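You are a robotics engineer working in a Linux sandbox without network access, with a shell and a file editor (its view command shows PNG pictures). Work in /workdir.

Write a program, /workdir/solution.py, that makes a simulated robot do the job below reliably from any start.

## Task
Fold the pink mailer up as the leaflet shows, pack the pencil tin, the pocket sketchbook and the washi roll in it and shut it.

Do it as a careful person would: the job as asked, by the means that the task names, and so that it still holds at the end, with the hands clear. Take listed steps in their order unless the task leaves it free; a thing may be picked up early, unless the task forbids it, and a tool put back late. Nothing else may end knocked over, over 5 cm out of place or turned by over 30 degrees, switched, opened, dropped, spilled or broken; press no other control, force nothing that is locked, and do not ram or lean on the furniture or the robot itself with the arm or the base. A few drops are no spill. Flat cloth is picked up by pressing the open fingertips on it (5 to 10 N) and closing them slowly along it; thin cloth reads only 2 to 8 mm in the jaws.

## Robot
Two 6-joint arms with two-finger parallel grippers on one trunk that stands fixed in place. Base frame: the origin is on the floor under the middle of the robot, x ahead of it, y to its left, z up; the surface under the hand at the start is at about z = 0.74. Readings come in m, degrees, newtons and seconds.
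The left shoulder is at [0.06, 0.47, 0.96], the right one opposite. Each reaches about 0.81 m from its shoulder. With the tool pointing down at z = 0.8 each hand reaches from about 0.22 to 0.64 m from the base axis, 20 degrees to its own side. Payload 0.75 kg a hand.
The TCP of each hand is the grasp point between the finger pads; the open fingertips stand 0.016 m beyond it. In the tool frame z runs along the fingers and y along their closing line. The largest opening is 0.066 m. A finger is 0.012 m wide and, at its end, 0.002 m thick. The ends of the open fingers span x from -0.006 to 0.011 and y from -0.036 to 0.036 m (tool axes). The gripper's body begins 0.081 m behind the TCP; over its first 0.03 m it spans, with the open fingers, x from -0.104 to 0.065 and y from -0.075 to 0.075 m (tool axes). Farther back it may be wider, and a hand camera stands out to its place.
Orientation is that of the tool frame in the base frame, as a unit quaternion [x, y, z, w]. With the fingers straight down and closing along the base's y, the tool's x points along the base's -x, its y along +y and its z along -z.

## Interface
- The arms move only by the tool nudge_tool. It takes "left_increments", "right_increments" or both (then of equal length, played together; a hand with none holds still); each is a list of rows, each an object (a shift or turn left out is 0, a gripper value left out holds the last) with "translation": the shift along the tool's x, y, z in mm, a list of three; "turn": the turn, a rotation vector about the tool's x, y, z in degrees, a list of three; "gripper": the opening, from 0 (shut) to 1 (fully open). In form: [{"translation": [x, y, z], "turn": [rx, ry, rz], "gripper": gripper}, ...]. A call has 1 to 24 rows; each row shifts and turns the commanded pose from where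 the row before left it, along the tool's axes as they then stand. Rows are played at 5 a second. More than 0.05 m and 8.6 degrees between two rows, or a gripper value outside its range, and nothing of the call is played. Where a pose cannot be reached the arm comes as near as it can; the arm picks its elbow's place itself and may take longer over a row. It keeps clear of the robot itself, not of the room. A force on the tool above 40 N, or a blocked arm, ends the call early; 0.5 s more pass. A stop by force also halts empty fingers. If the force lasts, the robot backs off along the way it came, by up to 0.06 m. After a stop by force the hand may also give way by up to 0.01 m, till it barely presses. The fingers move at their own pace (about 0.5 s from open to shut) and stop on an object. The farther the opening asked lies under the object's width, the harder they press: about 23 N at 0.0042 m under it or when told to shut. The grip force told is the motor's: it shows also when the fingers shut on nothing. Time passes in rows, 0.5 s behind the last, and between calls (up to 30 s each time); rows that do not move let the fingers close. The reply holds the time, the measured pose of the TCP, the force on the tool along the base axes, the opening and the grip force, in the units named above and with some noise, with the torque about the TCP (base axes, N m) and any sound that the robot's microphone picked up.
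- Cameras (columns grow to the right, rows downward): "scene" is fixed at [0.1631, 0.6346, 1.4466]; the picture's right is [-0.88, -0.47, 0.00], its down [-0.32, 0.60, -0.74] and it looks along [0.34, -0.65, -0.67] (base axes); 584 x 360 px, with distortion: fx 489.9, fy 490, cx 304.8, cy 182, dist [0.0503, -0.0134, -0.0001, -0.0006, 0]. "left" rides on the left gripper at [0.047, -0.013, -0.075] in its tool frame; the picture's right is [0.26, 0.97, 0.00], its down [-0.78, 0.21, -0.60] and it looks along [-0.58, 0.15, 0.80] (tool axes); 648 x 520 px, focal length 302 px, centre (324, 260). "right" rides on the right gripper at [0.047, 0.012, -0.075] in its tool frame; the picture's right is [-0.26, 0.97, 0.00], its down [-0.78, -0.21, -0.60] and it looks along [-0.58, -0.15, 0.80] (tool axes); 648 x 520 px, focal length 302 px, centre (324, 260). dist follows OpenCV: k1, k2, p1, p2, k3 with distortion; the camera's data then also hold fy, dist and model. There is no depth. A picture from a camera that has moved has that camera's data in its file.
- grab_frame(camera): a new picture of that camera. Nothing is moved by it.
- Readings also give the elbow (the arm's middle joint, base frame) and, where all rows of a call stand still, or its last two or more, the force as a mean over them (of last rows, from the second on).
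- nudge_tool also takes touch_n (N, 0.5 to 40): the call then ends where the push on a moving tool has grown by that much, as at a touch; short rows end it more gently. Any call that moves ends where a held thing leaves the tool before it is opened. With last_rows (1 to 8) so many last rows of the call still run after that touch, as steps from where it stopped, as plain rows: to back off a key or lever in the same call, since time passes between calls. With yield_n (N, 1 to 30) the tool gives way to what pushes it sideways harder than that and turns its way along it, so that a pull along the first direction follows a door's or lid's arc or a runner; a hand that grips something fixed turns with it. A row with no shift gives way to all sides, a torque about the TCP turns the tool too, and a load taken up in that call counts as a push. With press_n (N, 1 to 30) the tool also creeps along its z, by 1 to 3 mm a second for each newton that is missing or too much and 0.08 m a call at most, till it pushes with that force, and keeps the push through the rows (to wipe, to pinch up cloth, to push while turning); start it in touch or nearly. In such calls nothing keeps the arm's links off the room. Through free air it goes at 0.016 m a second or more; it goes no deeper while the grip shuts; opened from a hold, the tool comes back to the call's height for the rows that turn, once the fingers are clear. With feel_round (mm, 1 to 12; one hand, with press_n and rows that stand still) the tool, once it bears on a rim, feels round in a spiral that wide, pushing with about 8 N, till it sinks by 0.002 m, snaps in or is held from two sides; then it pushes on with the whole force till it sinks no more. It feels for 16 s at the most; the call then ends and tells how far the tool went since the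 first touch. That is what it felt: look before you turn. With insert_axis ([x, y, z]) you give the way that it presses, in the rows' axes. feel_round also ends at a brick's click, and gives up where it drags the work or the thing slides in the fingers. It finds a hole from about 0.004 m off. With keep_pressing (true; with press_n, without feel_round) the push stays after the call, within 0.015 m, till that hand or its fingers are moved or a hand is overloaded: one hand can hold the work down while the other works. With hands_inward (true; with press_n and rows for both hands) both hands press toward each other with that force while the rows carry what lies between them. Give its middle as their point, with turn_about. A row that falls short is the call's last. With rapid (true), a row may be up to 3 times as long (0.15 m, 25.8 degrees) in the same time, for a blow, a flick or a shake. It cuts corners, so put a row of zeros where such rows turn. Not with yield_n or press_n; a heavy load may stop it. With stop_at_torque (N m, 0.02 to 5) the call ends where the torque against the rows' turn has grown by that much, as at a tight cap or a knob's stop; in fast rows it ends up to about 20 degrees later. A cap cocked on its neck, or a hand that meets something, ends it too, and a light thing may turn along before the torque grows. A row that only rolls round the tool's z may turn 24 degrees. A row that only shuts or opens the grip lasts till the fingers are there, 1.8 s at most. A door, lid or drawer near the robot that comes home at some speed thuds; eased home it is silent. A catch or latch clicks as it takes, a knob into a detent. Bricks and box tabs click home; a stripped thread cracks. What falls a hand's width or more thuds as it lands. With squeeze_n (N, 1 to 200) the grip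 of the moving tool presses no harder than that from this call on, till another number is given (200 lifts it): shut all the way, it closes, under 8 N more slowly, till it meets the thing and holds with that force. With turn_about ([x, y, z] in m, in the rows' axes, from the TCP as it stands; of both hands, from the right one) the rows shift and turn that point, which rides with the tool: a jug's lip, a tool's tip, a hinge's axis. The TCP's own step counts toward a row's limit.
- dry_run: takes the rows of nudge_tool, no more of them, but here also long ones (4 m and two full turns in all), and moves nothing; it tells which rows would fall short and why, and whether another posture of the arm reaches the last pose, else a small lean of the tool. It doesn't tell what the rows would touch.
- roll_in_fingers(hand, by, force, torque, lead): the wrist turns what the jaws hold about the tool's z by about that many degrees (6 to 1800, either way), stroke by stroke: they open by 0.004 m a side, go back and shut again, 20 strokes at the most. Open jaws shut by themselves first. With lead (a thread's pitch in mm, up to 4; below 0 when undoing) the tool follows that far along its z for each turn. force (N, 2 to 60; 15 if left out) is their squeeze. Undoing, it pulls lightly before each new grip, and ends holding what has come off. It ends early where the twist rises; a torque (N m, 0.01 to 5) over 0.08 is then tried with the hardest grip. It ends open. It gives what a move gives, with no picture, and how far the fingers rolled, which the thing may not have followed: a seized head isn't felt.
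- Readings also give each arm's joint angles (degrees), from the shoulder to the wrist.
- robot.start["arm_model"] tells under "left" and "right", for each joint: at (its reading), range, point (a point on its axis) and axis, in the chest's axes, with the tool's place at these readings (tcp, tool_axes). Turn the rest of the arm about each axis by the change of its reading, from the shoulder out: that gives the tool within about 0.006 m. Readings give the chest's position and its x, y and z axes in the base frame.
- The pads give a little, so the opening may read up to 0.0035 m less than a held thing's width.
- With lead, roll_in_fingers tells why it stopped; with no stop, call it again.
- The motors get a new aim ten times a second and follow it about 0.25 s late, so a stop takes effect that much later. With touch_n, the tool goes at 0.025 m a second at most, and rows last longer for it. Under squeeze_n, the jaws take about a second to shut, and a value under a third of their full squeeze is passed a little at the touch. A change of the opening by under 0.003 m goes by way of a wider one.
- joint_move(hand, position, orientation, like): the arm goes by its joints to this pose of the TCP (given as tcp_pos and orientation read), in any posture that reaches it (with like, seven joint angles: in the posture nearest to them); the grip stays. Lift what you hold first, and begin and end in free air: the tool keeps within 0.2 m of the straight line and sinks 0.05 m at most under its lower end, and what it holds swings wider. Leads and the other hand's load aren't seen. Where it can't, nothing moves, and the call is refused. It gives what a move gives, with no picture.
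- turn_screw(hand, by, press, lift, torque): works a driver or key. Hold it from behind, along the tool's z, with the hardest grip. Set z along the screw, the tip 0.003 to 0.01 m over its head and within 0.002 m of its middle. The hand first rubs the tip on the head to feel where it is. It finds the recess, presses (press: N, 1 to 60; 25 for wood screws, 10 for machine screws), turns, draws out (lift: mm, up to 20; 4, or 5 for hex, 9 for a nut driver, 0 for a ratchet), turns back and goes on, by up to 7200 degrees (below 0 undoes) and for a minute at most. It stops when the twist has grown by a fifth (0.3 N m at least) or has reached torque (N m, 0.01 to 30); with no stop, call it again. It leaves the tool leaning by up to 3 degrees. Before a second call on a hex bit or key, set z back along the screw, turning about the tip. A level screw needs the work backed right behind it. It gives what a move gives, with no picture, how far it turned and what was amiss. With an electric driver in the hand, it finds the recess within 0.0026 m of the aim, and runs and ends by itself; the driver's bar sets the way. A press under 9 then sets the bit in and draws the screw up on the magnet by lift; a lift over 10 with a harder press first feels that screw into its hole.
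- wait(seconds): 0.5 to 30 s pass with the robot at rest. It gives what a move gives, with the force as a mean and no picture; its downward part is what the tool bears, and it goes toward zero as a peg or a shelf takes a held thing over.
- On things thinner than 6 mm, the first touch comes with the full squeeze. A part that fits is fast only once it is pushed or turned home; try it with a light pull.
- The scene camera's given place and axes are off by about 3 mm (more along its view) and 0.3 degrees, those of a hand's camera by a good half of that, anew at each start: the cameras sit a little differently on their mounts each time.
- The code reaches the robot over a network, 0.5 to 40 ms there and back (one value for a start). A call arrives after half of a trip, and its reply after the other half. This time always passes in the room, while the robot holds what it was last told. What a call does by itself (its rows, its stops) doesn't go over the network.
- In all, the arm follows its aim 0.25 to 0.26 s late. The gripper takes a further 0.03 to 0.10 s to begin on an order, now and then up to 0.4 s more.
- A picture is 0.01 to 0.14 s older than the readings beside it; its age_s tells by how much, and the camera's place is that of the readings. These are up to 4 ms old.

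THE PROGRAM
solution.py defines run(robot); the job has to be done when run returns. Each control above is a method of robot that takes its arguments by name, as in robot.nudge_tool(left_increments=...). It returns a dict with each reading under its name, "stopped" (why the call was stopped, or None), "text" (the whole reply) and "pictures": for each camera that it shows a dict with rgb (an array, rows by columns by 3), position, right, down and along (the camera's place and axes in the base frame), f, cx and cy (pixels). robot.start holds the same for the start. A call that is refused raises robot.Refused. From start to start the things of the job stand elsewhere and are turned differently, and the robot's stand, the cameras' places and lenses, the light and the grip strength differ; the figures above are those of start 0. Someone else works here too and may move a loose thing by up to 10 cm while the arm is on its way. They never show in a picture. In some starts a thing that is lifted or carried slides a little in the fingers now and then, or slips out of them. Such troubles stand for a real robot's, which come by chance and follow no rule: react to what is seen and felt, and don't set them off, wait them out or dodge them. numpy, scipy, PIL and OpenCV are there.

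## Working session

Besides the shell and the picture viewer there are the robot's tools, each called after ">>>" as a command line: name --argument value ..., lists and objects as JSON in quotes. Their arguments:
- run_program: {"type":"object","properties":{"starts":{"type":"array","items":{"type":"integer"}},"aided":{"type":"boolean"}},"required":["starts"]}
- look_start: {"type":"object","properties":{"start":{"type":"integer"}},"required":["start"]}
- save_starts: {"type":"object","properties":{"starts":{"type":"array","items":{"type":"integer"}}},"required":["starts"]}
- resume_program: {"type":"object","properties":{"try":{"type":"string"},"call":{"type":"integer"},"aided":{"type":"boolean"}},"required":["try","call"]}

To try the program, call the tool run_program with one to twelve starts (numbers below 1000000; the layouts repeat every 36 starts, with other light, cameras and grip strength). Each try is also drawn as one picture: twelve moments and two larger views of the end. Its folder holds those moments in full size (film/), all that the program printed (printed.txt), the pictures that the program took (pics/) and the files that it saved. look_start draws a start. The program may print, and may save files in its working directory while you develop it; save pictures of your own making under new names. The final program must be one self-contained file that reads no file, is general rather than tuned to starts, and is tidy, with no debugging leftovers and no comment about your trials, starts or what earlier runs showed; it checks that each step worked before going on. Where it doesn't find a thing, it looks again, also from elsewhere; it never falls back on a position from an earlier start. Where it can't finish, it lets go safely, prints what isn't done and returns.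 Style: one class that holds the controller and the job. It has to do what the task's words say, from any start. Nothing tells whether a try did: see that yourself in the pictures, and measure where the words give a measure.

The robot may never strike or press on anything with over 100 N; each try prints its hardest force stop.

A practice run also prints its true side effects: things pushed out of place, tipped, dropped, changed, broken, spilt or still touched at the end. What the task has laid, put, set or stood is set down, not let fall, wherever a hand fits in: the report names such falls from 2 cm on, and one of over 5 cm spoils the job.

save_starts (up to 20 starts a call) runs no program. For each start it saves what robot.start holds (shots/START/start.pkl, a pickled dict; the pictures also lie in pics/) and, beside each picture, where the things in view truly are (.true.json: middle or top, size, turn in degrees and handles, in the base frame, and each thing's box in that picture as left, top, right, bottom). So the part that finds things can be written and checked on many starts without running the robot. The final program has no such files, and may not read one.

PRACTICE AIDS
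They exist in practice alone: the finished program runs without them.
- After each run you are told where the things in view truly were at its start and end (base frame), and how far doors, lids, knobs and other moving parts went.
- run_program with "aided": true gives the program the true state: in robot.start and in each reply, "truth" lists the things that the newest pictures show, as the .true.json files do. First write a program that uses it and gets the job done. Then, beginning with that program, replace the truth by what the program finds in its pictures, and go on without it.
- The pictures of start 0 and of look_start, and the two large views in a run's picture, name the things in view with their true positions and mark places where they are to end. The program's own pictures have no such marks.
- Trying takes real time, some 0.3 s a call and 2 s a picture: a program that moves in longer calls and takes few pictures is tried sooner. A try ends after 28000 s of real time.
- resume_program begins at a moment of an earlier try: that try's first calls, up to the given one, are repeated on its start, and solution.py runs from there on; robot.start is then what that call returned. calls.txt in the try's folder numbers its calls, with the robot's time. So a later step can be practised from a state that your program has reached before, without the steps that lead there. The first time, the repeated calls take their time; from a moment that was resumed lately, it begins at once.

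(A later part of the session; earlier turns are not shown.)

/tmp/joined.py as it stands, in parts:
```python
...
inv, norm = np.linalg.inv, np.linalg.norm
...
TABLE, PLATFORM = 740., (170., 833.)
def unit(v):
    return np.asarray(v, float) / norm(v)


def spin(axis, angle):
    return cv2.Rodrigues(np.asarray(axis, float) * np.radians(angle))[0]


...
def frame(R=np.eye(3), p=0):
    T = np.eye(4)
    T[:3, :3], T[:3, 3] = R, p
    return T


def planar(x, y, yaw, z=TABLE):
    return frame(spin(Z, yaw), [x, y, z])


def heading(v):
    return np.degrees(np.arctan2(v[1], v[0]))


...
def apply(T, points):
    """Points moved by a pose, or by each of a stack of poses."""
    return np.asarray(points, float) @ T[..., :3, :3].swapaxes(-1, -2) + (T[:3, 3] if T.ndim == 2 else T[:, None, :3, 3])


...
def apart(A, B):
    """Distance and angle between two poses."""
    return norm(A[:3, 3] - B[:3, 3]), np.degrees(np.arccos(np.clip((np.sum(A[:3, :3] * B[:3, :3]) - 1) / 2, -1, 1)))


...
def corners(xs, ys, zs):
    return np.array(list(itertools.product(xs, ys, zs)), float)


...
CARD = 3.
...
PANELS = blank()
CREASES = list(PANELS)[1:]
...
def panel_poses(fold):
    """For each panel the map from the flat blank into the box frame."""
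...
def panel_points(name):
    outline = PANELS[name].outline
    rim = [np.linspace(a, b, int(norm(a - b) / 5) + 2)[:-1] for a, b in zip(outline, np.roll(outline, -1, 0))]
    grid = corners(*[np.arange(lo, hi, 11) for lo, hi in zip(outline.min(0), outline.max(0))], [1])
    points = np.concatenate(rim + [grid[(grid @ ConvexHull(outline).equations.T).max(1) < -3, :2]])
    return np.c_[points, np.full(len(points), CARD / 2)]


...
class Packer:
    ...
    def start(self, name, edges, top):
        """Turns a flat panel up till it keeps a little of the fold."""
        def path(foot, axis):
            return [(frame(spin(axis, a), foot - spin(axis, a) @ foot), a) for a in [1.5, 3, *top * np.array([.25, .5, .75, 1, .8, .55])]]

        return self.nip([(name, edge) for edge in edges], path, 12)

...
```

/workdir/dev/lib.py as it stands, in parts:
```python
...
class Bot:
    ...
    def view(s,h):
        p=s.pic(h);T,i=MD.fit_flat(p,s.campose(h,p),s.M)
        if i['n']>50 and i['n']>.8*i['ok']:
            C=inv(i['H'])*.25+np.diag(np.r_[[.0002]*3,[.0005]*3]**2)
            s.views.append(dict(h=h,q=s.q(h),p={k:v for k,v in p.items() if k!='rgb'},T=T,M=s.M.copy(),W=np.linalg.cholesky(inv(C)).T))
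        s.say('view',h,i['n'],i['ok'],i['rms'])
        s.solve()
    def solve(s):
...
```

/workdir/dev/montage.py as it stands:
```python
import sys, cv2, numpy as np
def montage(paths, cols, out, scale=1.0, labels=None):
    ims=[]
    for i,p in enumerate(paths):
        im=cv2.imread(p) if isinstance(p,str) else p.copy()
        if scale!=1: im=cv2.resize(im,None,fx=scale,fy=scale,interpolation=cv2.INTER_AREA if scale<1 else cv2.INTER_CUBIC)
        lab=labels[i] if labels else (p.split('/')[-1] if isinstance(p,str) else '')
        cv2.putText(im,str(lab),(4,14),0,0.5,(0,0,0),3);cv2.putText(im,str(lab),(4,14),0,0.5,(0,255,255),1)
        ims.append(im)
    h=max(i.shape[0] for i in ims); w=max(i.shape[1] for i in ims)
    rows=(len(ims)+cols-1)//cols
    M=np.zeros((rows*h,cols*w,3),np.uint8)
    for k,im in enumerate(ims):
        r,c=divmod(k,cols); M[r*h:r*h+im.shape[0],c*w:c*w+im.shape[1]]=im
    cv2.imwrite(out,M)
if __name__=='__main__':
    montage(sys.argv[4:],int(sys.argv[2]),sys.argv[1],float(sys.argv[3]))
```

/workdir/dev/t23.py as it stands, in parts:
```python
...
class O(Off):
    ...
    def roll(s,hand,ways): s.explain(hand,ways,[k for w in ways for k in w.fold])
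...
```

View /workdir/view/a.png

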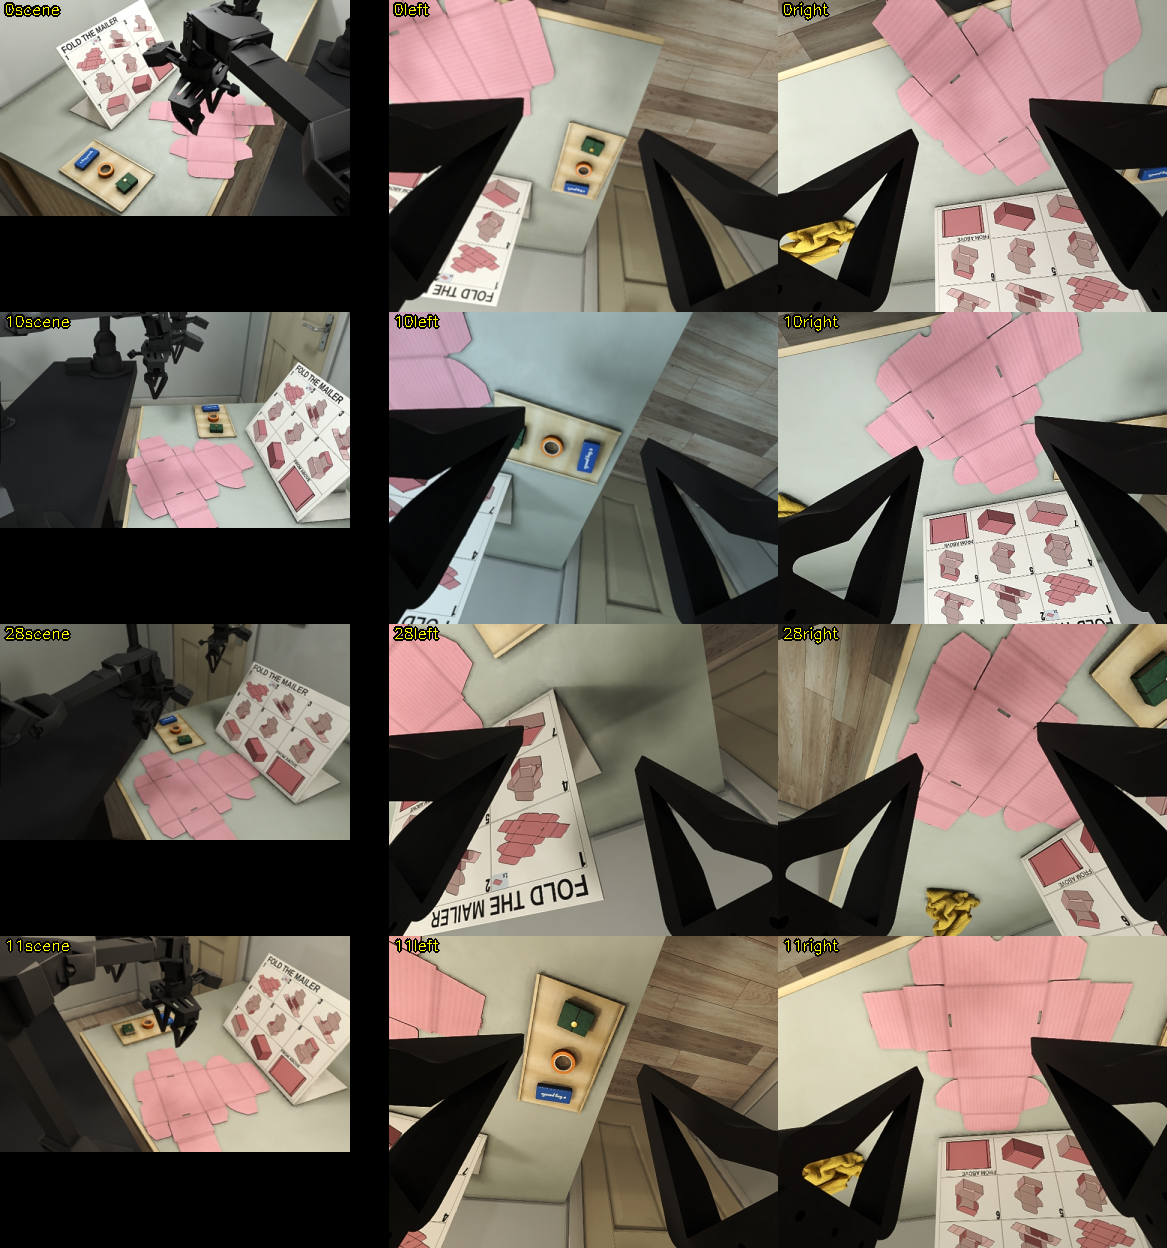

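```bash
cd /workdir; cat > dev/t30.py <<'EOF'
import sys; sys.path.insert(0,'/workdir/dev')
from harness import *
import json,glob
rows={}
for n in range(36):
    s=pickle.load(open(f'/workdir/shots/{n}/start.pkl','rb'))
    tr={}
    for f in glob.glob(f'/workdir/shots/{n}/pics/*.true.json'):
        d=json.load(open(f)); d=d if isinstance(d,list) else d.get('things',d)
        tr.update({t['name']:t for t in d})
    pickle.dump(tr,open(f'/workdir/shots/{n}/truth.pkl','wb'))
    m=tr['pink mailer']; B=planar(*np.array(m['centre'][:2])*1000,m['yaw'])
    lf=tr.get('mailer leaflet'); ob=tr.get('order board')
    allp=np.concatenate([apply(B,panel_points(k)) for k in PANELS])
    p=s['pictures']['scene']
    print(n,m['centre'],m['yaw'],'maxx %.0f'%allp[:,0].max(),'leaf',lf and (lf['centre'],lf['yaw']),'tray',ob and (ob['centre'][:2],ob['yaw']),'cam',p['position'].round(1),[k for k in tr if 'mailer' not in k and k not in('order board','pencil tin','washi roll','pocket sketchbook')])
    if n==0: print(lf, s['chest position'])
EOF
python dev/t30.py
```

```text
0 [0.427, -0.077, 0.741] 24.0 maxx 641 leaf None tray None cam [0.2 0.6 1.4] []
None [-0.0, 0.0, 0.96]
1 [0.33, -0.15, 0.741] 0.0 maxx 544 leaf None tray None cam [ 0.1 -0.7  1.4] []
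2 [0.369, -0.168, 0.741] -103.0 maxx 644 leaf None tray ([0.443, 0.17], -91.0) cam [ 0.2 -1.1  1.5] []
3 [0.305, -0.163, 0.741] -70.0 maxx 576 leaf None tray ([0.406, 0.174], -90.0) cam [-0.   0.3  1.6] []
4 [0.36, -0.175, 0.741] -110.0 maxx 631 leaf None tray ([0.442, 0.132], -87.0) cam [ 0.  -0.7  1.4] []
5 [0.38, -0.073, 0.741] -27.0 maxx 592 leaf None tray ([0.45, 0.292], 85.0) cam [0.2 1.1 1.6] []
6 [0.388, -0.164, 0.741] -89.0 maxx 659 leaf None tray None cam [0.1 0.5 1.5] []
7 [0.356, -0.08, 0.741] -108.0 maxx 628 leaf None tray None cam [-0.  -0.8  1.6] []
8 [0.281, -0.206, 0.741] -77.0 maxx 556 leaf None tray ([0.395, 0.121], -99.0) cam [ 0.2 -0.7  1.4] []
9 [0.312, -0.127, 0.741] -60.0 maxx 572 leaf None tray ([0.372, 0.181], -91.0) cam [0.  0.4 1.6] []
10 [0.341, -0.171, 0.741] -69.0 maxx 611 leaf None tray ([0.52, 0.14], 0.0) cam [ 0.3 -0.8  1.3] []
11 [0.365, -0.278, 0.741] -105.0 maxx 639 leaf None tray ([0.452, 0.075], -95.0) cam [ 0.1 -0.8  1.4] []
12 [0.282, -0.12, 0.741] -103.0 maxx 557 leaf None tray ([0.419, 0.208], -96.0) cam [ 0.2 -0.7  1.4] []
13 [0.396, -0.133, 0.741] -8.0 maxx 614 leaf None tray ([0.431, 0.242], 88.0) cam [-0.3  0.9  2.1] []
14 [0.25, 0.024, 0.741] -96.0 maxx 524 leaf None tray None cam [0.  0.5 1.6] []
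15 [0.382, -0.197, 0.741] -13.0 maxx 601 leaf None tray ([0.559, 0.127], -98.0) cam [ 0.  -0.7  1.4] []
16 [0.319, -0.087, 0.741] -69.0 maxx 589 leaf None tray ([0.403, 0.213], -94.0) cam [-0.2  0.5  1.9] []
17 [0.393, -0.242, 0.741] -23.0 maxx 608 leaf ([0.717, -0.287, 0.873], -91.0) tray None cam [ 0.2 -0.8  1.5] []
18 [0.346, -0.083, 0.741] -115.0 maxx 613 leaf None tray None cam [-0.1  0.4  1.5] []
19 [0.334, -0.223, 0.741] -118.0 maxx 597 leaf None tray ([0.465, 0.114], -94.0) cam [ 0.4 -0.8  1.5] []
20 [0.368, -0.08, 0.741] -75.0 maxx 642 leaf None tray None cam [0.3 0.7 1.4] []
21 [0.365, -0.23, 0.741] -89.0 maxx 636 leaf None tray ([0.429, 0.131], -86.0) cam [ 0.2 -0.7  1.5] []
22 [0.297, -0.231, 0.741] -93.0 maxx 570 leaf None tray ([0.382, 0.115], -90.0) cam [ 0.2 -0.7  1.5] []
23 [0.336, -0.058, 0.741] -105.0 maxx 610 leaf None tray ([0.46, 0.282], -85.0) cam [ 0.2 -0.6  1.4] []
24 [0.364, -0.157, 0.741] -98.0 maxx 639 leaf None tray ([0.45, 0.179], 91.0) cam [-0.2 -0.5  1.8] []
25 [0.337, -0.049, 0.741] -84.0 maxx 611 leaf None tray ([0.448, 0.239], -90.0) cam [-0.2  0.5  1.4] []
26 [0.43, -0.2, 0.741] 0.0 maxx 644 leaf None tray ([0.494, 0.142], 85.0) cam [ 0.3 -0.7  1.5] []
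27 [0.386, -0.171, 0.741] -79.0 maxx 661 leaf None tray None cam [0.2 0.8 1.7] []
28 [0.377, 0.011, 0.741] -45.0 maxx 607 leaf None tray ([0.273, 0.315], 41.0) cam [ 0.5 -0.5  1.4] []
29 [0.366, -0.065, 0.741] -102.0 maxx 641 leaf None tray ([0.445, 0.279], -95.0) cam [-0.   0.5  1.5] []
30 [0.401, -0.107, 0.741] -120.0 maxx 661 leaf None tray ([0.47, 0.227], -95.0) cam [ 0.3 -0.6  1.6] []
31 [0.286, -0.097, 0.741] -115.0 maxx 553 leaf None tray None cam [-0.3 -0.4  1.3] []
32 [0.318, -0.171, 0.741] -95.0 maxx 592 leaf None tray ([0.383, 0.12], -96.0) cam [-0.3 -1.2  1.9] []
33 [0.419, -0.182, 0.741] -94.0 maxx 692 leaf None tray None cam [0.3 0.6 1.3] []
34 [0.287, -0.213, 0.741] -117.0 maxx 551 leaf ([0.688, -0.222, 0.873], -102.0) tray None cam [-0.2 -0.6  1.9] []
35 [0.303, -0.09, 0.741] -113.0 maxx 572 leaf None tray None cam [-0.2  0.8  2.2] []
```

```bash
cd /workdir; cat > src/a_vision.py <<'EOF'


# ---------------------------------------------------------------- pictures

Shot = namedtuple('Shot', 'camera joints pose lens colour')


def develop(camera, picture, joints):
    """A picture without distortion; its channels are the logarithms of green, of red over green and of blue over green."""
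    lens = np.array([[picture['f'], 0, picture['cx'] - .5], [0, picture.get('fy', picture['f']), picture['cy'] - .5], [0, 0, 1]])
    rgb = cv2.undistort(picture['rgb'], lens, np.array(picture['dist'])) if 'dist' in picture else picture['rgb']
    red, green, blue = np.log(rgb.astype(np.float32) + 8).transpose(2, 0, 1)
    pose = frame(np.array([picture[axis] for axis in ('right', 'down', 'along')]).T, np.array(picture['position']) * 1000)
    return Shot(camera, joints, pose, lens, np.dstack([green, red - green, blue - green]))


def project(shot, points):
    seen = (points - shot.pose[:3, 3]) @ shot.pose[:3, :3] @ shot.lens.T
    return seen[..., :2] / np.maximum(seen[..., 2:], 1)


def sample(image, pixels):
    pixels = np.asarray(pixels, np.float32)
    return cv2.remap(image, pixels, None, cv2.INTER_LINEAR, borderValue=(np.nan,) * 4)
EOF
cat > dev/t31.py <<'EOF'
import sys; sys.path.insert(0,'/workdir/dev')
from harness import *
from montage import montage
np.set_printoptions(precision=2)
G=np.stack(np.meshgrid(np.arange(40,840,4.),np.arange(-560,480,4.),[743.],indexing='ij'),-1)[:,:,0]
ims=[];S={}
for n in range(36):
    s=pickle.load(open(f'/workdir/shots/{n}/start.pkl','rb')); tr=pickle.load(open(f'/workdir/shots/{n}/truth.pkl','rb'))
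    m=tr['pink mailer']; B=planar(*np.array(m['centre'][:2])*1000,m['yaw'])
    for c,p in s['pictures'].items():
        sh=develop(c,p,None)
        if c=='scene': ims.append(np.nan_to_num(sample(p['rgb'].astype(np.float32),project(sh,G)))[::-1,::-1,::-1].astype(np.uint8))
        if c=='left': continue
        ins=sample(sh.colour,project(sh,apply(B,corners(np.arange(-60,60,5),np.arange(-80,220,5),[3])))[None])[0]
        out=sample(sh.colour,project(sh,apply(B,np.r_[corners((-180,180),np.arange(90,150,5),[0]),corners((-170,170),np.arange(-130,-85,5),[0]),corners((-120,120),np.arange(225,250,5),[0])]))[None])[0]
        ins=ins[ins[:,0]>4];out=out[out[:,0]>4.2]
        S.setdefault(c,[]).append(np.r_[np.median(out,0),np.median(ins,0)-np.median(out,0)])
        if c=='scene':
            for k in ('pencil tin','pocket sketchbook','washi roll','order board'):
                if k in tr:
                    ctr=np.array(tr[k]['centre'])*1000
                    off=[0,0,8] if k!='washi roll' else [0,0,0]
                    P=ctr+corners(np.arange(-24,25,1.),np.arange(-24,25,1.),[8]); v=sample(sh.colour,project(sh,P)[None])[0]-np.median(out,0)
                    sc={'pencil tin':v[:,2]-v[:,1],'pocket sketchbook':-v[:,1]-v[:,2],'washi roll':v[:,1],'order board':v[:,0]}[k]
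                    S.setdefault(k,[]).append(np.median(v[sc>np.nanpercentile(sc,85)],0))
for k,v in S.items(): print(k,len(v)); print(np.nanpercentile(v,[0,10,50,90,100],axis=0))
montage([np.ascontiguousarray(i) for i in ims],6,'/workdir/view/a.png',1.,[str(n) for n in range(36)])
EOF
python dev/t31.py 2>&1 | grep -v -i warn
```

```text
scene 36
[[ 4.84 -0.07 -0.18 -0.31  0.28  0.09]
 [ 5.05 -0.05 -0.15 -0.27  0.3   0.1 ]
 [ 5.22 -0.01 -0.09 -0.18  0.34  0.12]
 [ 5.35  0.03 -0.03 -0.11  0.37  0.13]
 [ 5.55  0.08 -0.01  0.21  0.39  0.13]]
pencil tin 36
[[-1.24 -0.73  0.05]
 [-1.   -0.7   0.28]
 [-0.92 -0.57  0.67]
 [-0.5  -0.13  0.73]
 [-0.09  0.02  0.76]]
pocket sketchbook 36
[[-2.71 -0.47 -0.43]
 [-1.3  -0.39 -0.35]
 [-1.01 -0.35 -0.24]
 [-0.73 -0.02 -0.04]
 [-0.15  0.01  0.06]]
washi roll 36
[[-3.03  0.01 -1.22]
 [-1.76  0.27 -1.09]
 [-0.97  0.52 -0.62]
 [-0.41  0.74 -0.34]
 [-0.35  0.8   0.09]]
right 36
[[ 5.03 -0.09 -0.17 -0.37  0.19  0.1 ]
 [ 5.11 -0.05 -0.15 -0.32  0.31  0.11]
 [ 5.24 -0.01 -0.09 -0.19  0.34  0.12]
 [ 5.4   0.02 -0.04 -0.13  0.38  0.13]
 [ 5.54  0.03  0.01 -0.09  0.4   0.13]]
order board 23
[[-1.25  0.02 -0.3 ]
 [-0.46  0.1  -0.28]
 [-0.19  0.17 -0.24]
 [-0.09  0.3  -0.1 ]
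 [-0.03  0.32  0.06]]
```

View /workdir/view/a.png

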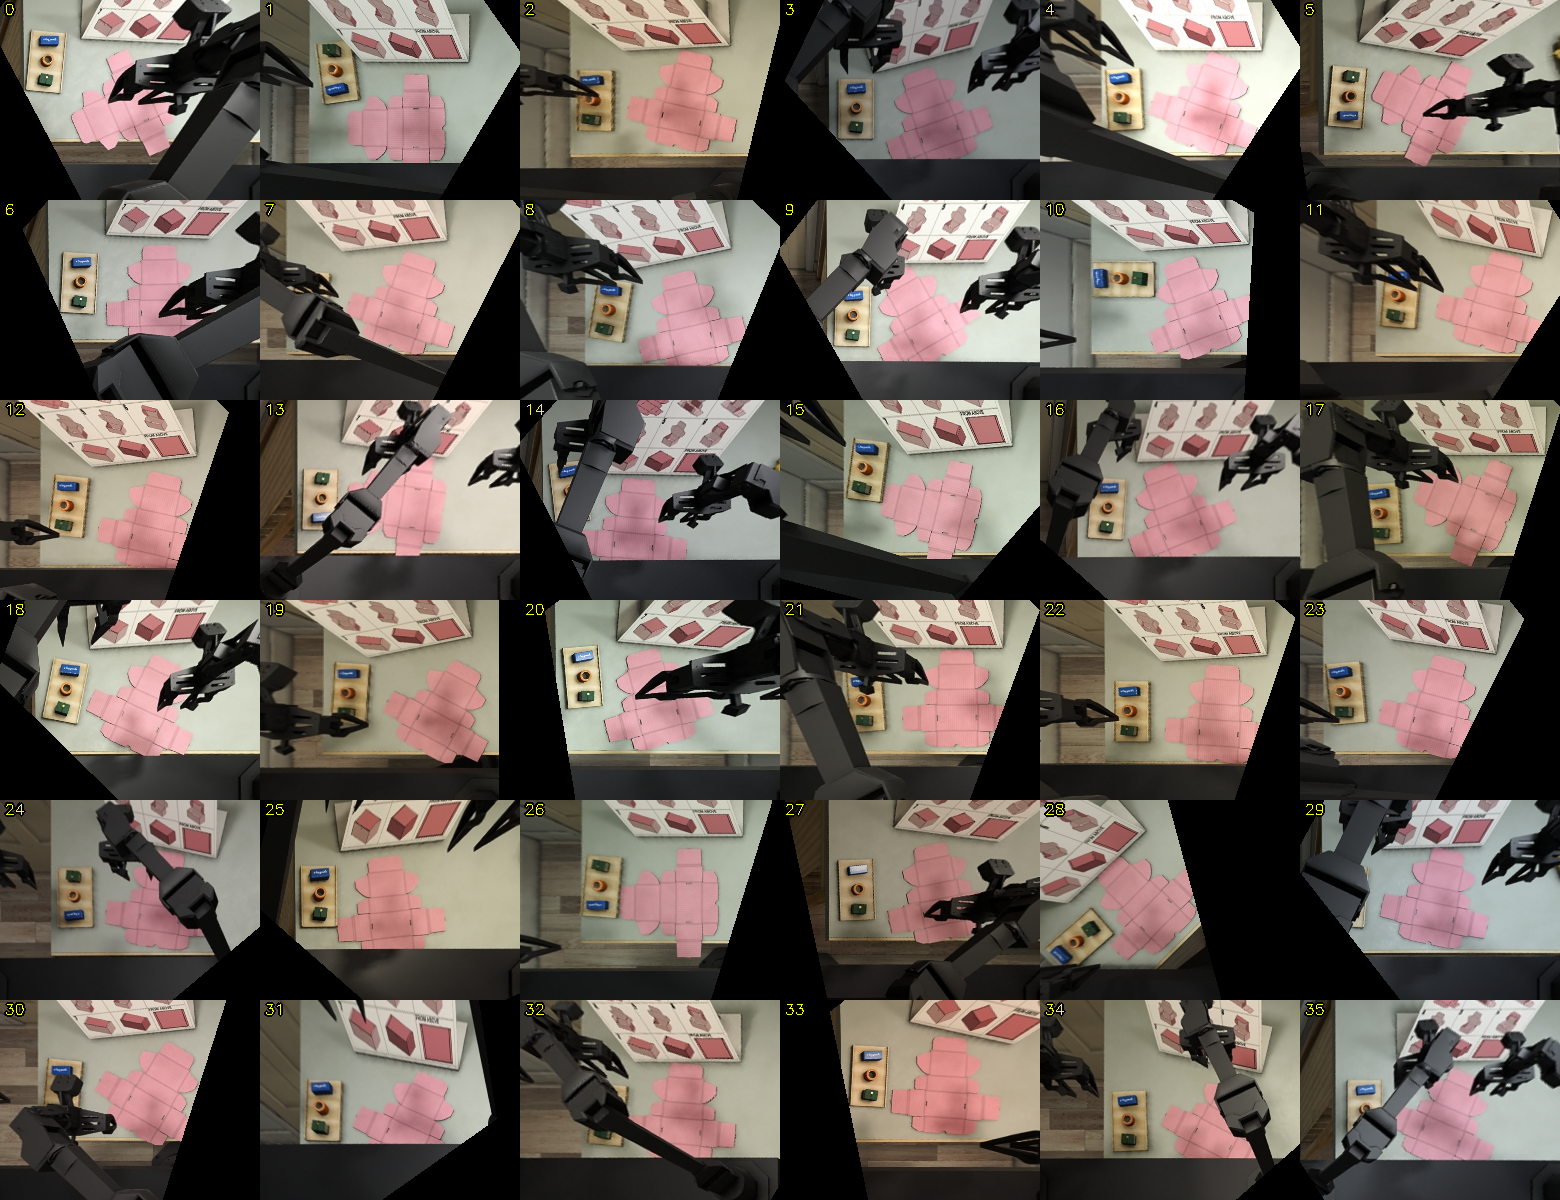

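```bash
cd /workdir; cat > src/a_vision.py <<'EOF'


# ---------------------------------------------------------------- pictures

Shot = namedtuple('Shot', 'camera joints pose lens colour')
PINK = np.array([0, 1, .7], np.float32)
GRID = corners(np.arange(-100, 900, 4), np.arange(-700, 700, 4), [TABLE]).reshape(250, 350, 3)


def develop(camera, picture, joints, table):
    """A picture without distortion, as the logarithms of green, of red over green and of blue over green, less the table's.

    What the black arms hide is not a number.
    """
    lens = np.array([[picture['f'], 0, picture['cx'] - .5], [0, picture.get('fy', picture['f']), picture['cy'] - .5], [0, 0, 1]])
    rgb = cv2.undistort(picture['rgb'], lens, np.array(picture['dist'])) if 'dist' in picture else picture['rgb']
    red, green, blue = np.log(rgb.astype(np.float32) + 8).transpose(2, 0, 1)
    colour = np.dstack([green, red - green, blue - green]) - np.float32(table)
    smooth, size = cv2.blur(colour, (3, 3)), 5 if camera == 'scene' else 11
    black = np.uint8((smooth[..., 0] < -1.05) & (np.abs(smooth[..., 1]) < .2) & (smooth[..., 2] < .3))
    black = cv2.morphologyEx(cv2.morphologyEx(black, cv2.MORPH_OPEN, np.ones((size, size))), cv2.MORPH_CLOSE, np.ones((15, 15)))
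    colour[cv2.dilate(black, np.ones((5, 5))) > 0] = np.nan
    pose = frame(np.array([picture[axis] for axis in ('right', 'down', 'along')]).T, np.array(picture['position']) * 1000)
    return Shot(camera, joints, pose, lens, colour)


def project(shot, points):
    seen = (points - shot.pose[:3, 3]) @ (shot.pose[:3, :3] @ shot.lens.T)
    return seen[..., :2] / np.maximum(seen[..., 2:], 1)


def sample(image, pixels):
    return cv2.remap(image, np.float32(pixels), None, cv2.INTER_LINEAR, borderValue=(np.nan,) * 4)


def vote(measure, middle, width):
    """1 well over the middle, -1 well under it and 0 where nothing is seen."""
    return np.nan_to_num(np.clip((measure - middle) / width, -1, 1))


def pinkness(colour):
    return vote(colour @ PINK, .19, .08)


def find_blank(shots):
    """The pose at which the flat blank best covers the pink seen on the table, and the share of it that was seen."""
    votes = np.clip(sum(pinkness(sample(shot.colour, project(shot, GRID))) for shot in shots), -1, 1)
    best = -np.inf, None
    for yaw in range(-180, 180, 4):
        mask = np.zeros((151, 151), np.float32)
        for panel in PANELS.values():
            cv2.fillConvexPoly(mask, np.int32(panel.outline @ spin(Z, yaw)[1::-1, :2].T * 4 + 75 * 16), 1, shift=4)
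        scores = cv2.filter2D(votes, -1, 2 * mask - cv2.dilate(mask, np.ones((9, 9))), borderType=cv2.BORDER_CONSTANT)
        x, y, _ = GRID.reshape(-1, 3)[scores.argmax()]
        best = max(best, (scores.max() / mask.sum(), planar(x, y, yaw)), key=lambda pair: pair[0])
    return best


def covered(shot, votes, polygons):
    """The sum of the votes, in a picture of half the size, that convex polygons cover."""
    mask = np.zeros(votes.shape, np.uint8)
    pixels = np.int32(np.clip(project(shot, np.concatenate(polygons)) * 8 - 4, -1e5, 1e5))
    for end, polygon in zip(itertools.accumulate(map(len, polygons)), polygons):
        cv2.fillConvexPoly(mask, cv2.convexHull(pixels[end - len(polygon):end]), 1, shift=4)
    return cv2.mean(votes, mask)[0] * cv2.countNonZero(mask)


def halved(votes):
    return cv2.resize(votes, None, fx=.5, fy=.5, interpolation=cv2.INTER_AREA)


def search(score, start, spreads):
    """Climbs a score along one parameter after the other, at first in wide steps; it costs to leave the start."""
    x, best = np.array(start, float), score(np.array(start, float))
    for steps in (-2, -1.5, -1, -.5, .5, 1, 1.5, 2), (-1, -.5, -.25, .25, .5, 1), (-.25, -.1, .1, .25), (-.1, .1):
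        for i in np.flatnonzero(spreads):
            trials = x + np.outer(steps, np.eye(len(x))[i] * spreads[i])
            scores = [score(trial) - (((trial - start) / (spreads + 1e-9)) ** 2).sum() for trial in trials]
            if max(scores) > best:
                x, best = trials[np.argmax(scores)], max(scores)
    return x


def card_edges():
    """Points along the panels' outlines: the point, the way out, the panel's number, and that of the crease there or 0."""
    names, edges = list(PANELS), []
    for number, (name, panel) in enumerate(PANELS.items()):
        joined = [(k, ConvexHull(other.outline).equations) for k, (key, other) in enumerate(PANELS.items())
                  if other.parent == name or key == panel.parent]
        for a, b in zip(panel.outline, np.roll(panel.outline, -1, 0)):
            out = unit((a - b)[::-1] * [1, -1])
            out *= np.sign(out @ (a - panel.outline.mean(0)))
            for point in np.linspace(a, b, int(norm(a - b) / 5) + 2)[1:-1]:
                crease = [max(k, number) for k, sides in joined if (sides @ [*(point + out * .2), 1]).max() < 0]
                edges.append((*point, CARD / 2, *out, 0, number, max(crease, default=0)))
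    edges = np.array(edges)
    lineage = np.eye(len(names))
    for number, name in enumerate(CREASES, 1):
        lineage[number] += lineage[names.index(PANELS[name].parent)]
    return edges[:, :3], edges[:, 3:6], edges[:, 6].astype(int), edges[:, 7].astype(int), lineage[:, 1:]


EDGE_POINT, EDGE_OUT, EDGE_PANEL, EDGE_CREASE, LINEAGE = card_edges()
SIDES = [ConvexHull(panel.outline).equations for panel in PANELS.values()]


def seen_edges(eye, poses, angles):
    """The edge points of the panels' faces that an eye sees, with their ways out and along, and their panels' numbers."""
    eyes = apply(inv(poses), eye[None])[:, 0]
    facing = np.sign(eyes[EDGE_PANEL, 2] - CARD / 2)
    bend = np.r_[90, angles][EDGE_CREASE] * facing * (EDGE_CREASE > 0)
    inset = CARD / 2 * np.tan(np.radians(np.clip(bend, 0, 130) / 2))
    local = EDGE_POINT + np.outer(facing * CARD / 2, Z) - EDGE_OUT * inset[:, None]
    R = poses[EDGE_PANEL, :3, :3]
    points, out, along = [np.einsum('nij,nj->ni', R, v) for v in (local, EDGE_OUT, np.cross(Z, EDGE_OUT))]
    points += poses[EDGE_PANEL, :3, 3]
    ray = eyes[EDGE_PANEL] - local
    seen = ((EDGE_CREASE == 0) | (np.abs(bend) > 30)) & (np.abs(ray[:, 2]) > .12 * norm(ray, axis=1))
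    for number, (there, origin, sides) in enumerate(zip(apply(inv(poses), points - out), eyes, SIDES)):
        share = (CARD / 2 - there[:, 2]) / (origin[2] - there[:, 2])
        crossing = there[:, :2] + (origin[:2] - there[:, :2]) * share[:, None]
        seen &= (EDGE_PANEL == number) | (share < 0) | (share > 1) | ((crossing @ sides[:, :2].T + sides[:, 2]).max(1) > 2)
    return points[seen], out[seen], along[seen], EDGE_PANEL[seen]


def edge_misses(shot, points, out, along, reach):
    """For edge points, how many pixels farther out the pink face ends, how sure that is, and pixels gained by a shift."""
    pixels = project(shot, points)
    tangent = project(shot, points + along) - pixels
    tangent /= norm(tangent, axis=1, keepdims=True) + 1e-9
    normal = tangent[:, ::-1] * [1, -1]
    normal *= np.sign(((project(shot, points + out) - pixels) * normal).sum(1, keepdims=True))
    steps = np.arange(-reach - 1.5, reach + 2, .5)
    lines = pixels[:, None] + normal[:, None] * steps[:, None]
    profile = sum(sample(shot.colour, lines + tangent[:, None] * side) for side in (-1.5, 0, 1.5)) / 3
    pink, light, steps = profile @ PINK, profile[..., 0], steps[3:-3]
    strength = np.clip(pink[:, :-6] - pink[:, 6:], 0, .45) / .3 + np.minimum(np.abs(light[:, :-6] - light[:, 6:]), .6) / .5
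    strength = np.nan_to_num(strength) * (pink[:, :-6] > .2)
    best = (strength * np.exp(-.7 * (steps / reach) ** 2)).argmax(1)
    peak = strength[np.arange(len(best)), best]
    sharp = np.nan_to_num(np.clip(pink[:, 2:-4] - pink[:, 4:-2], 0, 1) / .3 + np.abs(light[:, 2:-4] - light[:, 4:-2]) / .7) ** 2
    sharp *= np.abs(steps - steps[best, None]) < 1.6
    misses = sharp @ steps / (sharp.sum(1) + 1e-9)
    sure = np.where(np.isfinite(pink).all(1), np.clip(peak * 2 - .5, 0, 1), np.nan)
    gain = ((project(shot, points[:, None] + np.eye(3)) - pixels[:, None]) * normal[:, None]).sum(2)
    return misses, sure, gain


def nudged(T, step):
    """A pose turned about its own origin and shifted, in base axes."""
    return frame(spin(step[:3], 1) @ T[:3, :3], T[:3, 3] + step[3:])


def twists(axes, points):
    """The motion for a degree about each axis through its point."""
    return np.radians(np.c_[axes, np.cross(points, axes)])


def free_twists(T):
    return np.r_[twists(np.eye(3), T[:3, 3]), np.eye(6)[3:]]


Fit = namedtuple('Fit', 'box fold shots information found')
HINGES = np.array([PANELS[name].hinge for name in CREASES]), np.cross([PANELS[name].out for name in CREASES], Z)


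def fit_edges(shots, box, fold, spreads, reaches):
    """Fits the box's turn and place, the creases and the cameras' poses to the edges in the pictures.

    spreads tells how far each of these may be off. found gives, by panel, the edge points that agree and those in view.
    """
    x, first = np.zeros(len(spreads)), 3 + len(CREASES)
    for reach in *reaches, None:
        here = nudged(box, np.r_[0, 0, x[:3], 0])
        angles = np.array([fold[name] for name in CREASES]) + x[3:first]
        moved = [shot._replace(pose=nudged(shot.pose, step)) for shot, step in zip(shots, x[first:].reshape(-1, 6))]
        if reach is None:
            return Fit(here, dict(zip(CREASES, angles)), moved, information, dict(zip(PANELS, found.T)))
        poses = here @ np.array(list(panel_poses(dict(zip(CREASES, angles))).values()))
        hinges = twists(np.einsum('nij,nj->ni', poses[1:, :3, :3], HINGES[1]), apply(poses[1:], HINGES[0][:, None])[:, 0])
        rows = []
        for number, shot in enumerate(moved):
            points, out, along, panels = seen_edges(shot.pose[:3, 3], poses, angles)
            misses, sure, gain = edge_misses(shot, points, out, along, reach)
            wrench, slopes = np.c_[np.cross(points, gain), gain], np.zeros((len(points), len(x)))
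            slopes[:, :3], slopes[:, 3:first] = wrench @ free_twists(here)[2:5].T, wrench @ hinges.T * LINEAGE[panels]
            slopes[:, first + 6 * number:][:, :6] = -wrench @ free_twists(shot.pose).T
            rows.append([part[np.isfinite(sure)] for part in (slopes, misses, sure, panels)])
        slopes, misses, sure, panels = map(np.concatenate, zip(*rows))
        step, prior = np.zeros(len(x)), np.diag(1 / spreads ** 2)
        for scale in reach, reach / 2.5, reach / 4:
            weights = sure / (1 + ((misses - slopes @ step) / scale) ** 2) ** 2 / max(1.5, reach / 4) ** 2
            information = slopes.T * weights @ slopes
            step = np.linalg.solve(information + prior, slopes.T @ (weights * misses) - prior @ x)
        x += step
        agree = (sure > .3) & (np.abs(misses - slopes @ step) < 1.5)
        found = np.array([np.bincount(panels, counted, len(PANELS)) for counted in (agree, None)])


def fit_outline(shots, box, fold, spreads):
    """The box's pose and crease angles at which the card best covers the pink in the pictures."""
    votes = [halved(pinkness(shot.colour)) for shot in shots]
    outlines = [np.c_[panel.outline, np.full(len(panel.outline), CARD / 2)] for panel in PANELS.values()]

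    def state(x):
        return nudged(box, np.r_[0, 0, x[:3], 0]), {name: fold[name] + by for name, by in zip(CREASES, x[3:])}

    def score(x):
        here, angles = state(x)
        polygons = [apply(here @ T, outline) for T, outline in zip(panel_poses(angles).values(), outlines)]
        return sum(covered(shot, own, polygons) for shot, own in zip(shots, votes)) / 15

    return state(search(score, np.zeros(len(spreads)), spreads))
EOF
cat > dev/vis.py <<'EOF'
import sys; sys.path.insert(0,'/workdir/dev')
from harness import *
from montage import montage
def overlay(rgb,shot,box,fold,scale=1.5):
    im=cv2.resize(np.ascontiguousarray(rgb[:,:,::-1]),None,fx=scale,fy=scale)
    hid=cv2.resize(np.isnan(shot.colour[...,0]).astype(np.uint8),None,fx=scale,fy=scale)>0
    im[hid]=im[hid]//2+np.uint8([70,30,0])
    poses=box@np.array(list(panel_poses(fold).values()))
    P,out,al,pn=seen_edges(shot.pose[:3,3],poses,np.array([fold[k] for k in CREASES]))
    m,s,_=edge_misses(shot,P,out,al,3)
    for u,a,b in zip(project(shot,P),m,s):
        if np.isfinite(b): cv2.circle(im,tuple(((u+.5)*scale).astype(int)),1,(0,255,0) if b>.3 and abs(a)<1.5 else (255,0,0) if b<=.3 else (0,255,255),-1)
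    return im
EOF
cat > dev/t32.py <<'EOF'
from vis import *
FLAT=dict.fromkeys(CREASES,0.)
ims=[]
for n in range(36):
    s=pickle.load(open(f'/workdir/shots/{n}/start.pkl','rb')); tr=pickle.load(open(f'/workdir/shots/{n}/truth.pkl','rb'))
    m=tr['pink mailer']; B=planar(*np.array(m['centre'][:2])*1000,m['yaw'])
    t=time.time()
    shots=[develop(c,p,None,(5.2,0,-.09)) for c,p in s['pictures'].items()]
    sc,box=find_blank(shots); t1=time.time()
    D=inv(B)@box; out=[n,round(sc,2),D[:2,3],round(heading(D[:,0]))]
    for sh in shots:
        if sh.camera=='left': continue
        b,_=fit_outline([sh],box,FLAT,np.r_[5,20,20,np.zeros(18)])
        if sh.camera=='scene':
            f=fit_edges([sh],b,FLAT,np.r_[5,20,20,np.full(18,.01),[.01]*6],(8,5,3,3))
            D=inv(B)@f.box; out+=['|',D[:2,3],round(heading(D[:,0]),1),sum(f.found.values())]
        else:
            f=fit_edges([sh._replace(pose=B@inv(b)@sh.pose)],B,FLAT,np.r_[np.full(21,.01),[4]*3,[25]*3],(24,16,10,6,4,3,3))
            out+=['|',np.array(apart(f.shots[0].pose,sh.pose)),sum(f.found.values())]
            if n in (0,10,11,28): ims.append(overlay(s['pictures'][sh.camera]['rgb'],f.shots[0],B,FLAT,1.2))
    print(*out,f'{t1-t:.2f} {time.time()-t1:.2f}')
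montage(ims,2,'/workdir/view/a.png',1.,['']*4)
EOF
cd dev; OMP_NUM_THREADS=1 python t32.py
```

```text
Traceback (most recent call last):
  File "/workdir/dev/t32.py", line 15, in <module>
    f=fit_edges([sh],b,FLAT,np.r_[5,20,20,np.full(18,.01),[.01]*6],(8,5,3,3))
  File "/tmp/joined.py", line 510, in fit_edges
    moved = [shot._replace(pose=nudged(shot.pose, step)) for shot, step in zip(shots, x[first:].reshape(-1, 6))]
                                                                                      ~~~~~~~~~~~~~~~~~^^^^^^^
ValueError: cannot reshape array of size 8 into shape (6)
```

View /workdir/view/a.png

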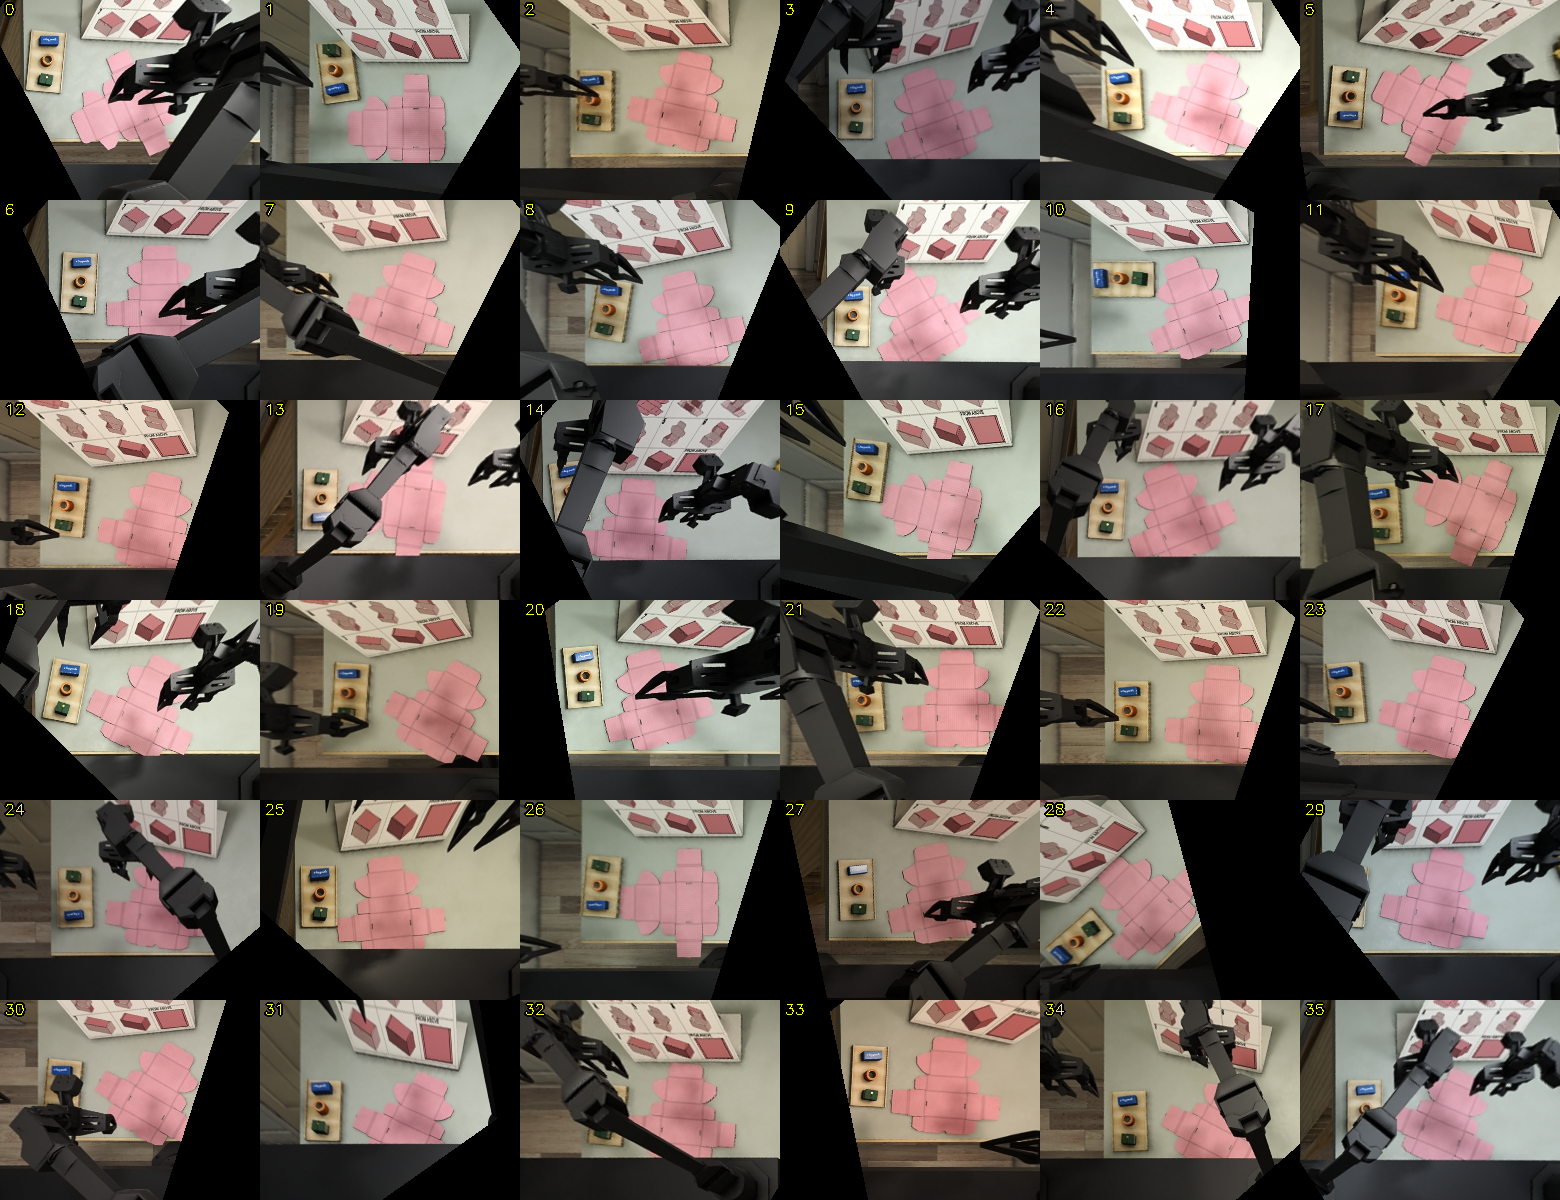

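```bash
cd /workdir/dev; sed -i 's/zeros(18)/zeros(16)/; s/full(18,/full(16,/; s/full(21,/full(19,/' t32.py; OMP_NUM_THREADS=1 python t32.py 2>&1 | sed 's/  */ /g'
```

```text
0 1.15 [ 3.3 -4.8] 0 | [1.7 2. ] -0.0 [262. 272.] | [3.6 2.4] [247. 268.] 0.72 0.14
1 1.05 [-2. 2.] 0 | [-4.6 2.1] 0.0 [296. 305.] | [6.3 3.3] [192. 199.] 0.68 0.13
2 1.2 [-2.8 -5.8] -1 | [ 4.2 -6.9] 0.5 [341. 369.] | [4.1 0.3] [221. 249.] 0.71 0.12
3 1.06 [-4.5 -3.7] -2 | [-4.7 -4. ] -0.2 [251. 286.] | [4.3 4.9] [215. 234.] 0.54 0.08
4 1.19 [0.9 0.3] 2 | [-0.5 -3.8] 0.6 [298. 351.] | [3.8 2.7] [243. 258.] 0.48 0.09
5 1.08 [-4. -0.9] -1 | [0.8 0.5] 0.6 [311. 326.] | [10.5 4.6] [283. 291.] 0.50 0.10
6 0.99 [0. 0.] 1 | [-2.4 -2.7] -0.0 [212. 223.] | [11.3 5.5] [199. 231.] 0.50 0.08
7 1.06 [ 0. -0.] 0 | [2.4 1.7] -0.1 [276. 310.] | [12.8 4.2] [229. 275.] 0.61 0.08
8 1.08 [6.5 1.6] 1 | [ 5.9 -0.9] -0.0 [309. 311.] | [5.1 4.9] [148. 162.] 0.61 0.09
9 1.11 [-4.1 7. ] 0 | [-9.2 3.2] -0.3 [236. 332.] | [3.9 1.9] [255. 269.] 0.68 0.12
10 1.07 [2. 2.4] 1 | [ 1.4 -0.7] -0.3 [317. 326.] | [9.6 6.7] [265. 286.] 0.68 0.17
11 1.12 [ 2.2 -0.4] 1 | [ 5.2 -4.8] -0.1 [332. 340.] | [5.3 3.1] [242. 274.] 0.60 0.10
12 1.09 [-3.4 -2.8] -1 | [ 7.7 -4.5] 0.4 [273. 276.] | [2.9 3.1] [266. 296.] 0.61 0.11
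13 1.01 [ 8.9 -5.8] 0 | [ 5.7 -5.7] -1.2 [220. 282.] | [4.3 5.1] [203. 278.] 0.62 0.08
14 0.93 [ 2.1 18.3] 0 | [-2.9 2.9] 0.8 [198. 211.] | [6.1 2.7] [198. 231.] 0.48 0.13
15 1.04 [ 2.6 -2.5] -3 | [-2. -3.2] -0.2 [327. 334.] | [5.1 4.7] [250. 254.] 0.64 0.12
16 1.06 [ 5. -0.9] 1 | [ 3.9 -2.8] 0.4 [249. 306.] | [5.5 2.4] [208. 217.] 0.67 0.11
17 1.1 [-3.8 -3.8] -1 | [-3.1 -6.3] 0.4 [311. 319.] | [8.1 4. ] [154. 160.] 0.66 0.13
18 1.0 [-1.9 -3.1] -1 | [-3.8 1.6] 0.5 [292. 315.] | [1.9 4.9] [233. 268.] 0.64 0.08
19 1.13 [-0.1 2.2] 2 | [ 2.1 -0.7] -0.2 [302. 313.] | [2.3 3.4] [239. 254.] 0.48 0.08
20 1.18 [0. 0.] -1 | [-3.7 2.8] 0.2 [289. 293.] | [4.9 3.8] [195. 212.] 0.49 0.09
21 1.17 [ 2. -1.] 1 | [0.3 1.4] -0.7 [313. 319.] | [5.7 2. ] [199. 214.] 0.51 0.09
22 1.04 [ 5.3 -4.7] 1 | [5.8 9.1] -0.6 [299. 303.] | [7.4 1.9] [253. 272.] 0.49 0.08
23 1.22 [-6.8 2.3] 1 | [-6.1 2.1] 0.3 [302. 311.] | [1.9 1.8] [292. 308.] 0.53 0.14
24 1.05 [10.3 5.5] 2 | [ 3.3 -2.9] 0.5 [213. 231.] | [8.1 4.2] [260. 283.] 0.60 0.08
25 1.09 [3.3 2.7] 0 | [-2.8 2. ] 0.1 [318. 331.] | [6.2 2.2] [208. 238.] 0.49 0.10
26 1.06 [-6. 4.] 0 | [-4.4 1.1] -0.1 [352. 369.] | [7. 4.] [327. 331.] 0.50 0.08
27 1.16 [1.4 1.8] -1 | [0.7 6.5] 0.5 [208. 242.] | [4.6 2.2] [236. 247.] 0.48 0.09
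28 1.22 [-1.4 5.7] 1 | [0.5 2.6] 0.3 [322. 336.] | [5.2 1.4] [204. 229.] 0.49 0.09
29 1.1 [13.4 9. ] 2 | [-6.8 5.1] -0.0 [360. 369.] | [3.1 2.2] [259. 288.] 0.72 0.12
30 1.08 [-2.6 6.6] 0 | [-1.4 6.5] -0.2 [293. 310.] | [7.5 4. ] [268. 292.] 0.48 0.09
31 0.82 [ 4.1 17.3] 3 | [ 7.6 -0.6] 0.1 [222. 227.] | [10.8 6.5] [225. 245.] 0.52 0.08
32 0.97 [-6.8 -2.6] -1 | [-1.3 -6.3] 0.2 [246. 251.] | [4.6 2. ] [199. 215.] 0.64 0.12
33 1.15 [-1.8 -3.1] -2 | [-0.3 -1. ] 0.1 [366. 369.] | [7.1 1.4] [260. 288.] 0.65 0.12
34 0.81 [-4.9 -1.4] -3 | [ 5.9 -4.5] -0.1 [137. 221.] | [5.2 2.7] [152. 153.] 0.65 0.12
35 1.0 [-0.1 5.4] 1 | [-3. -9.2] 0.1 [198. 237.] | [6.8 3.2] [221. 245.] 0.72 0.11
```

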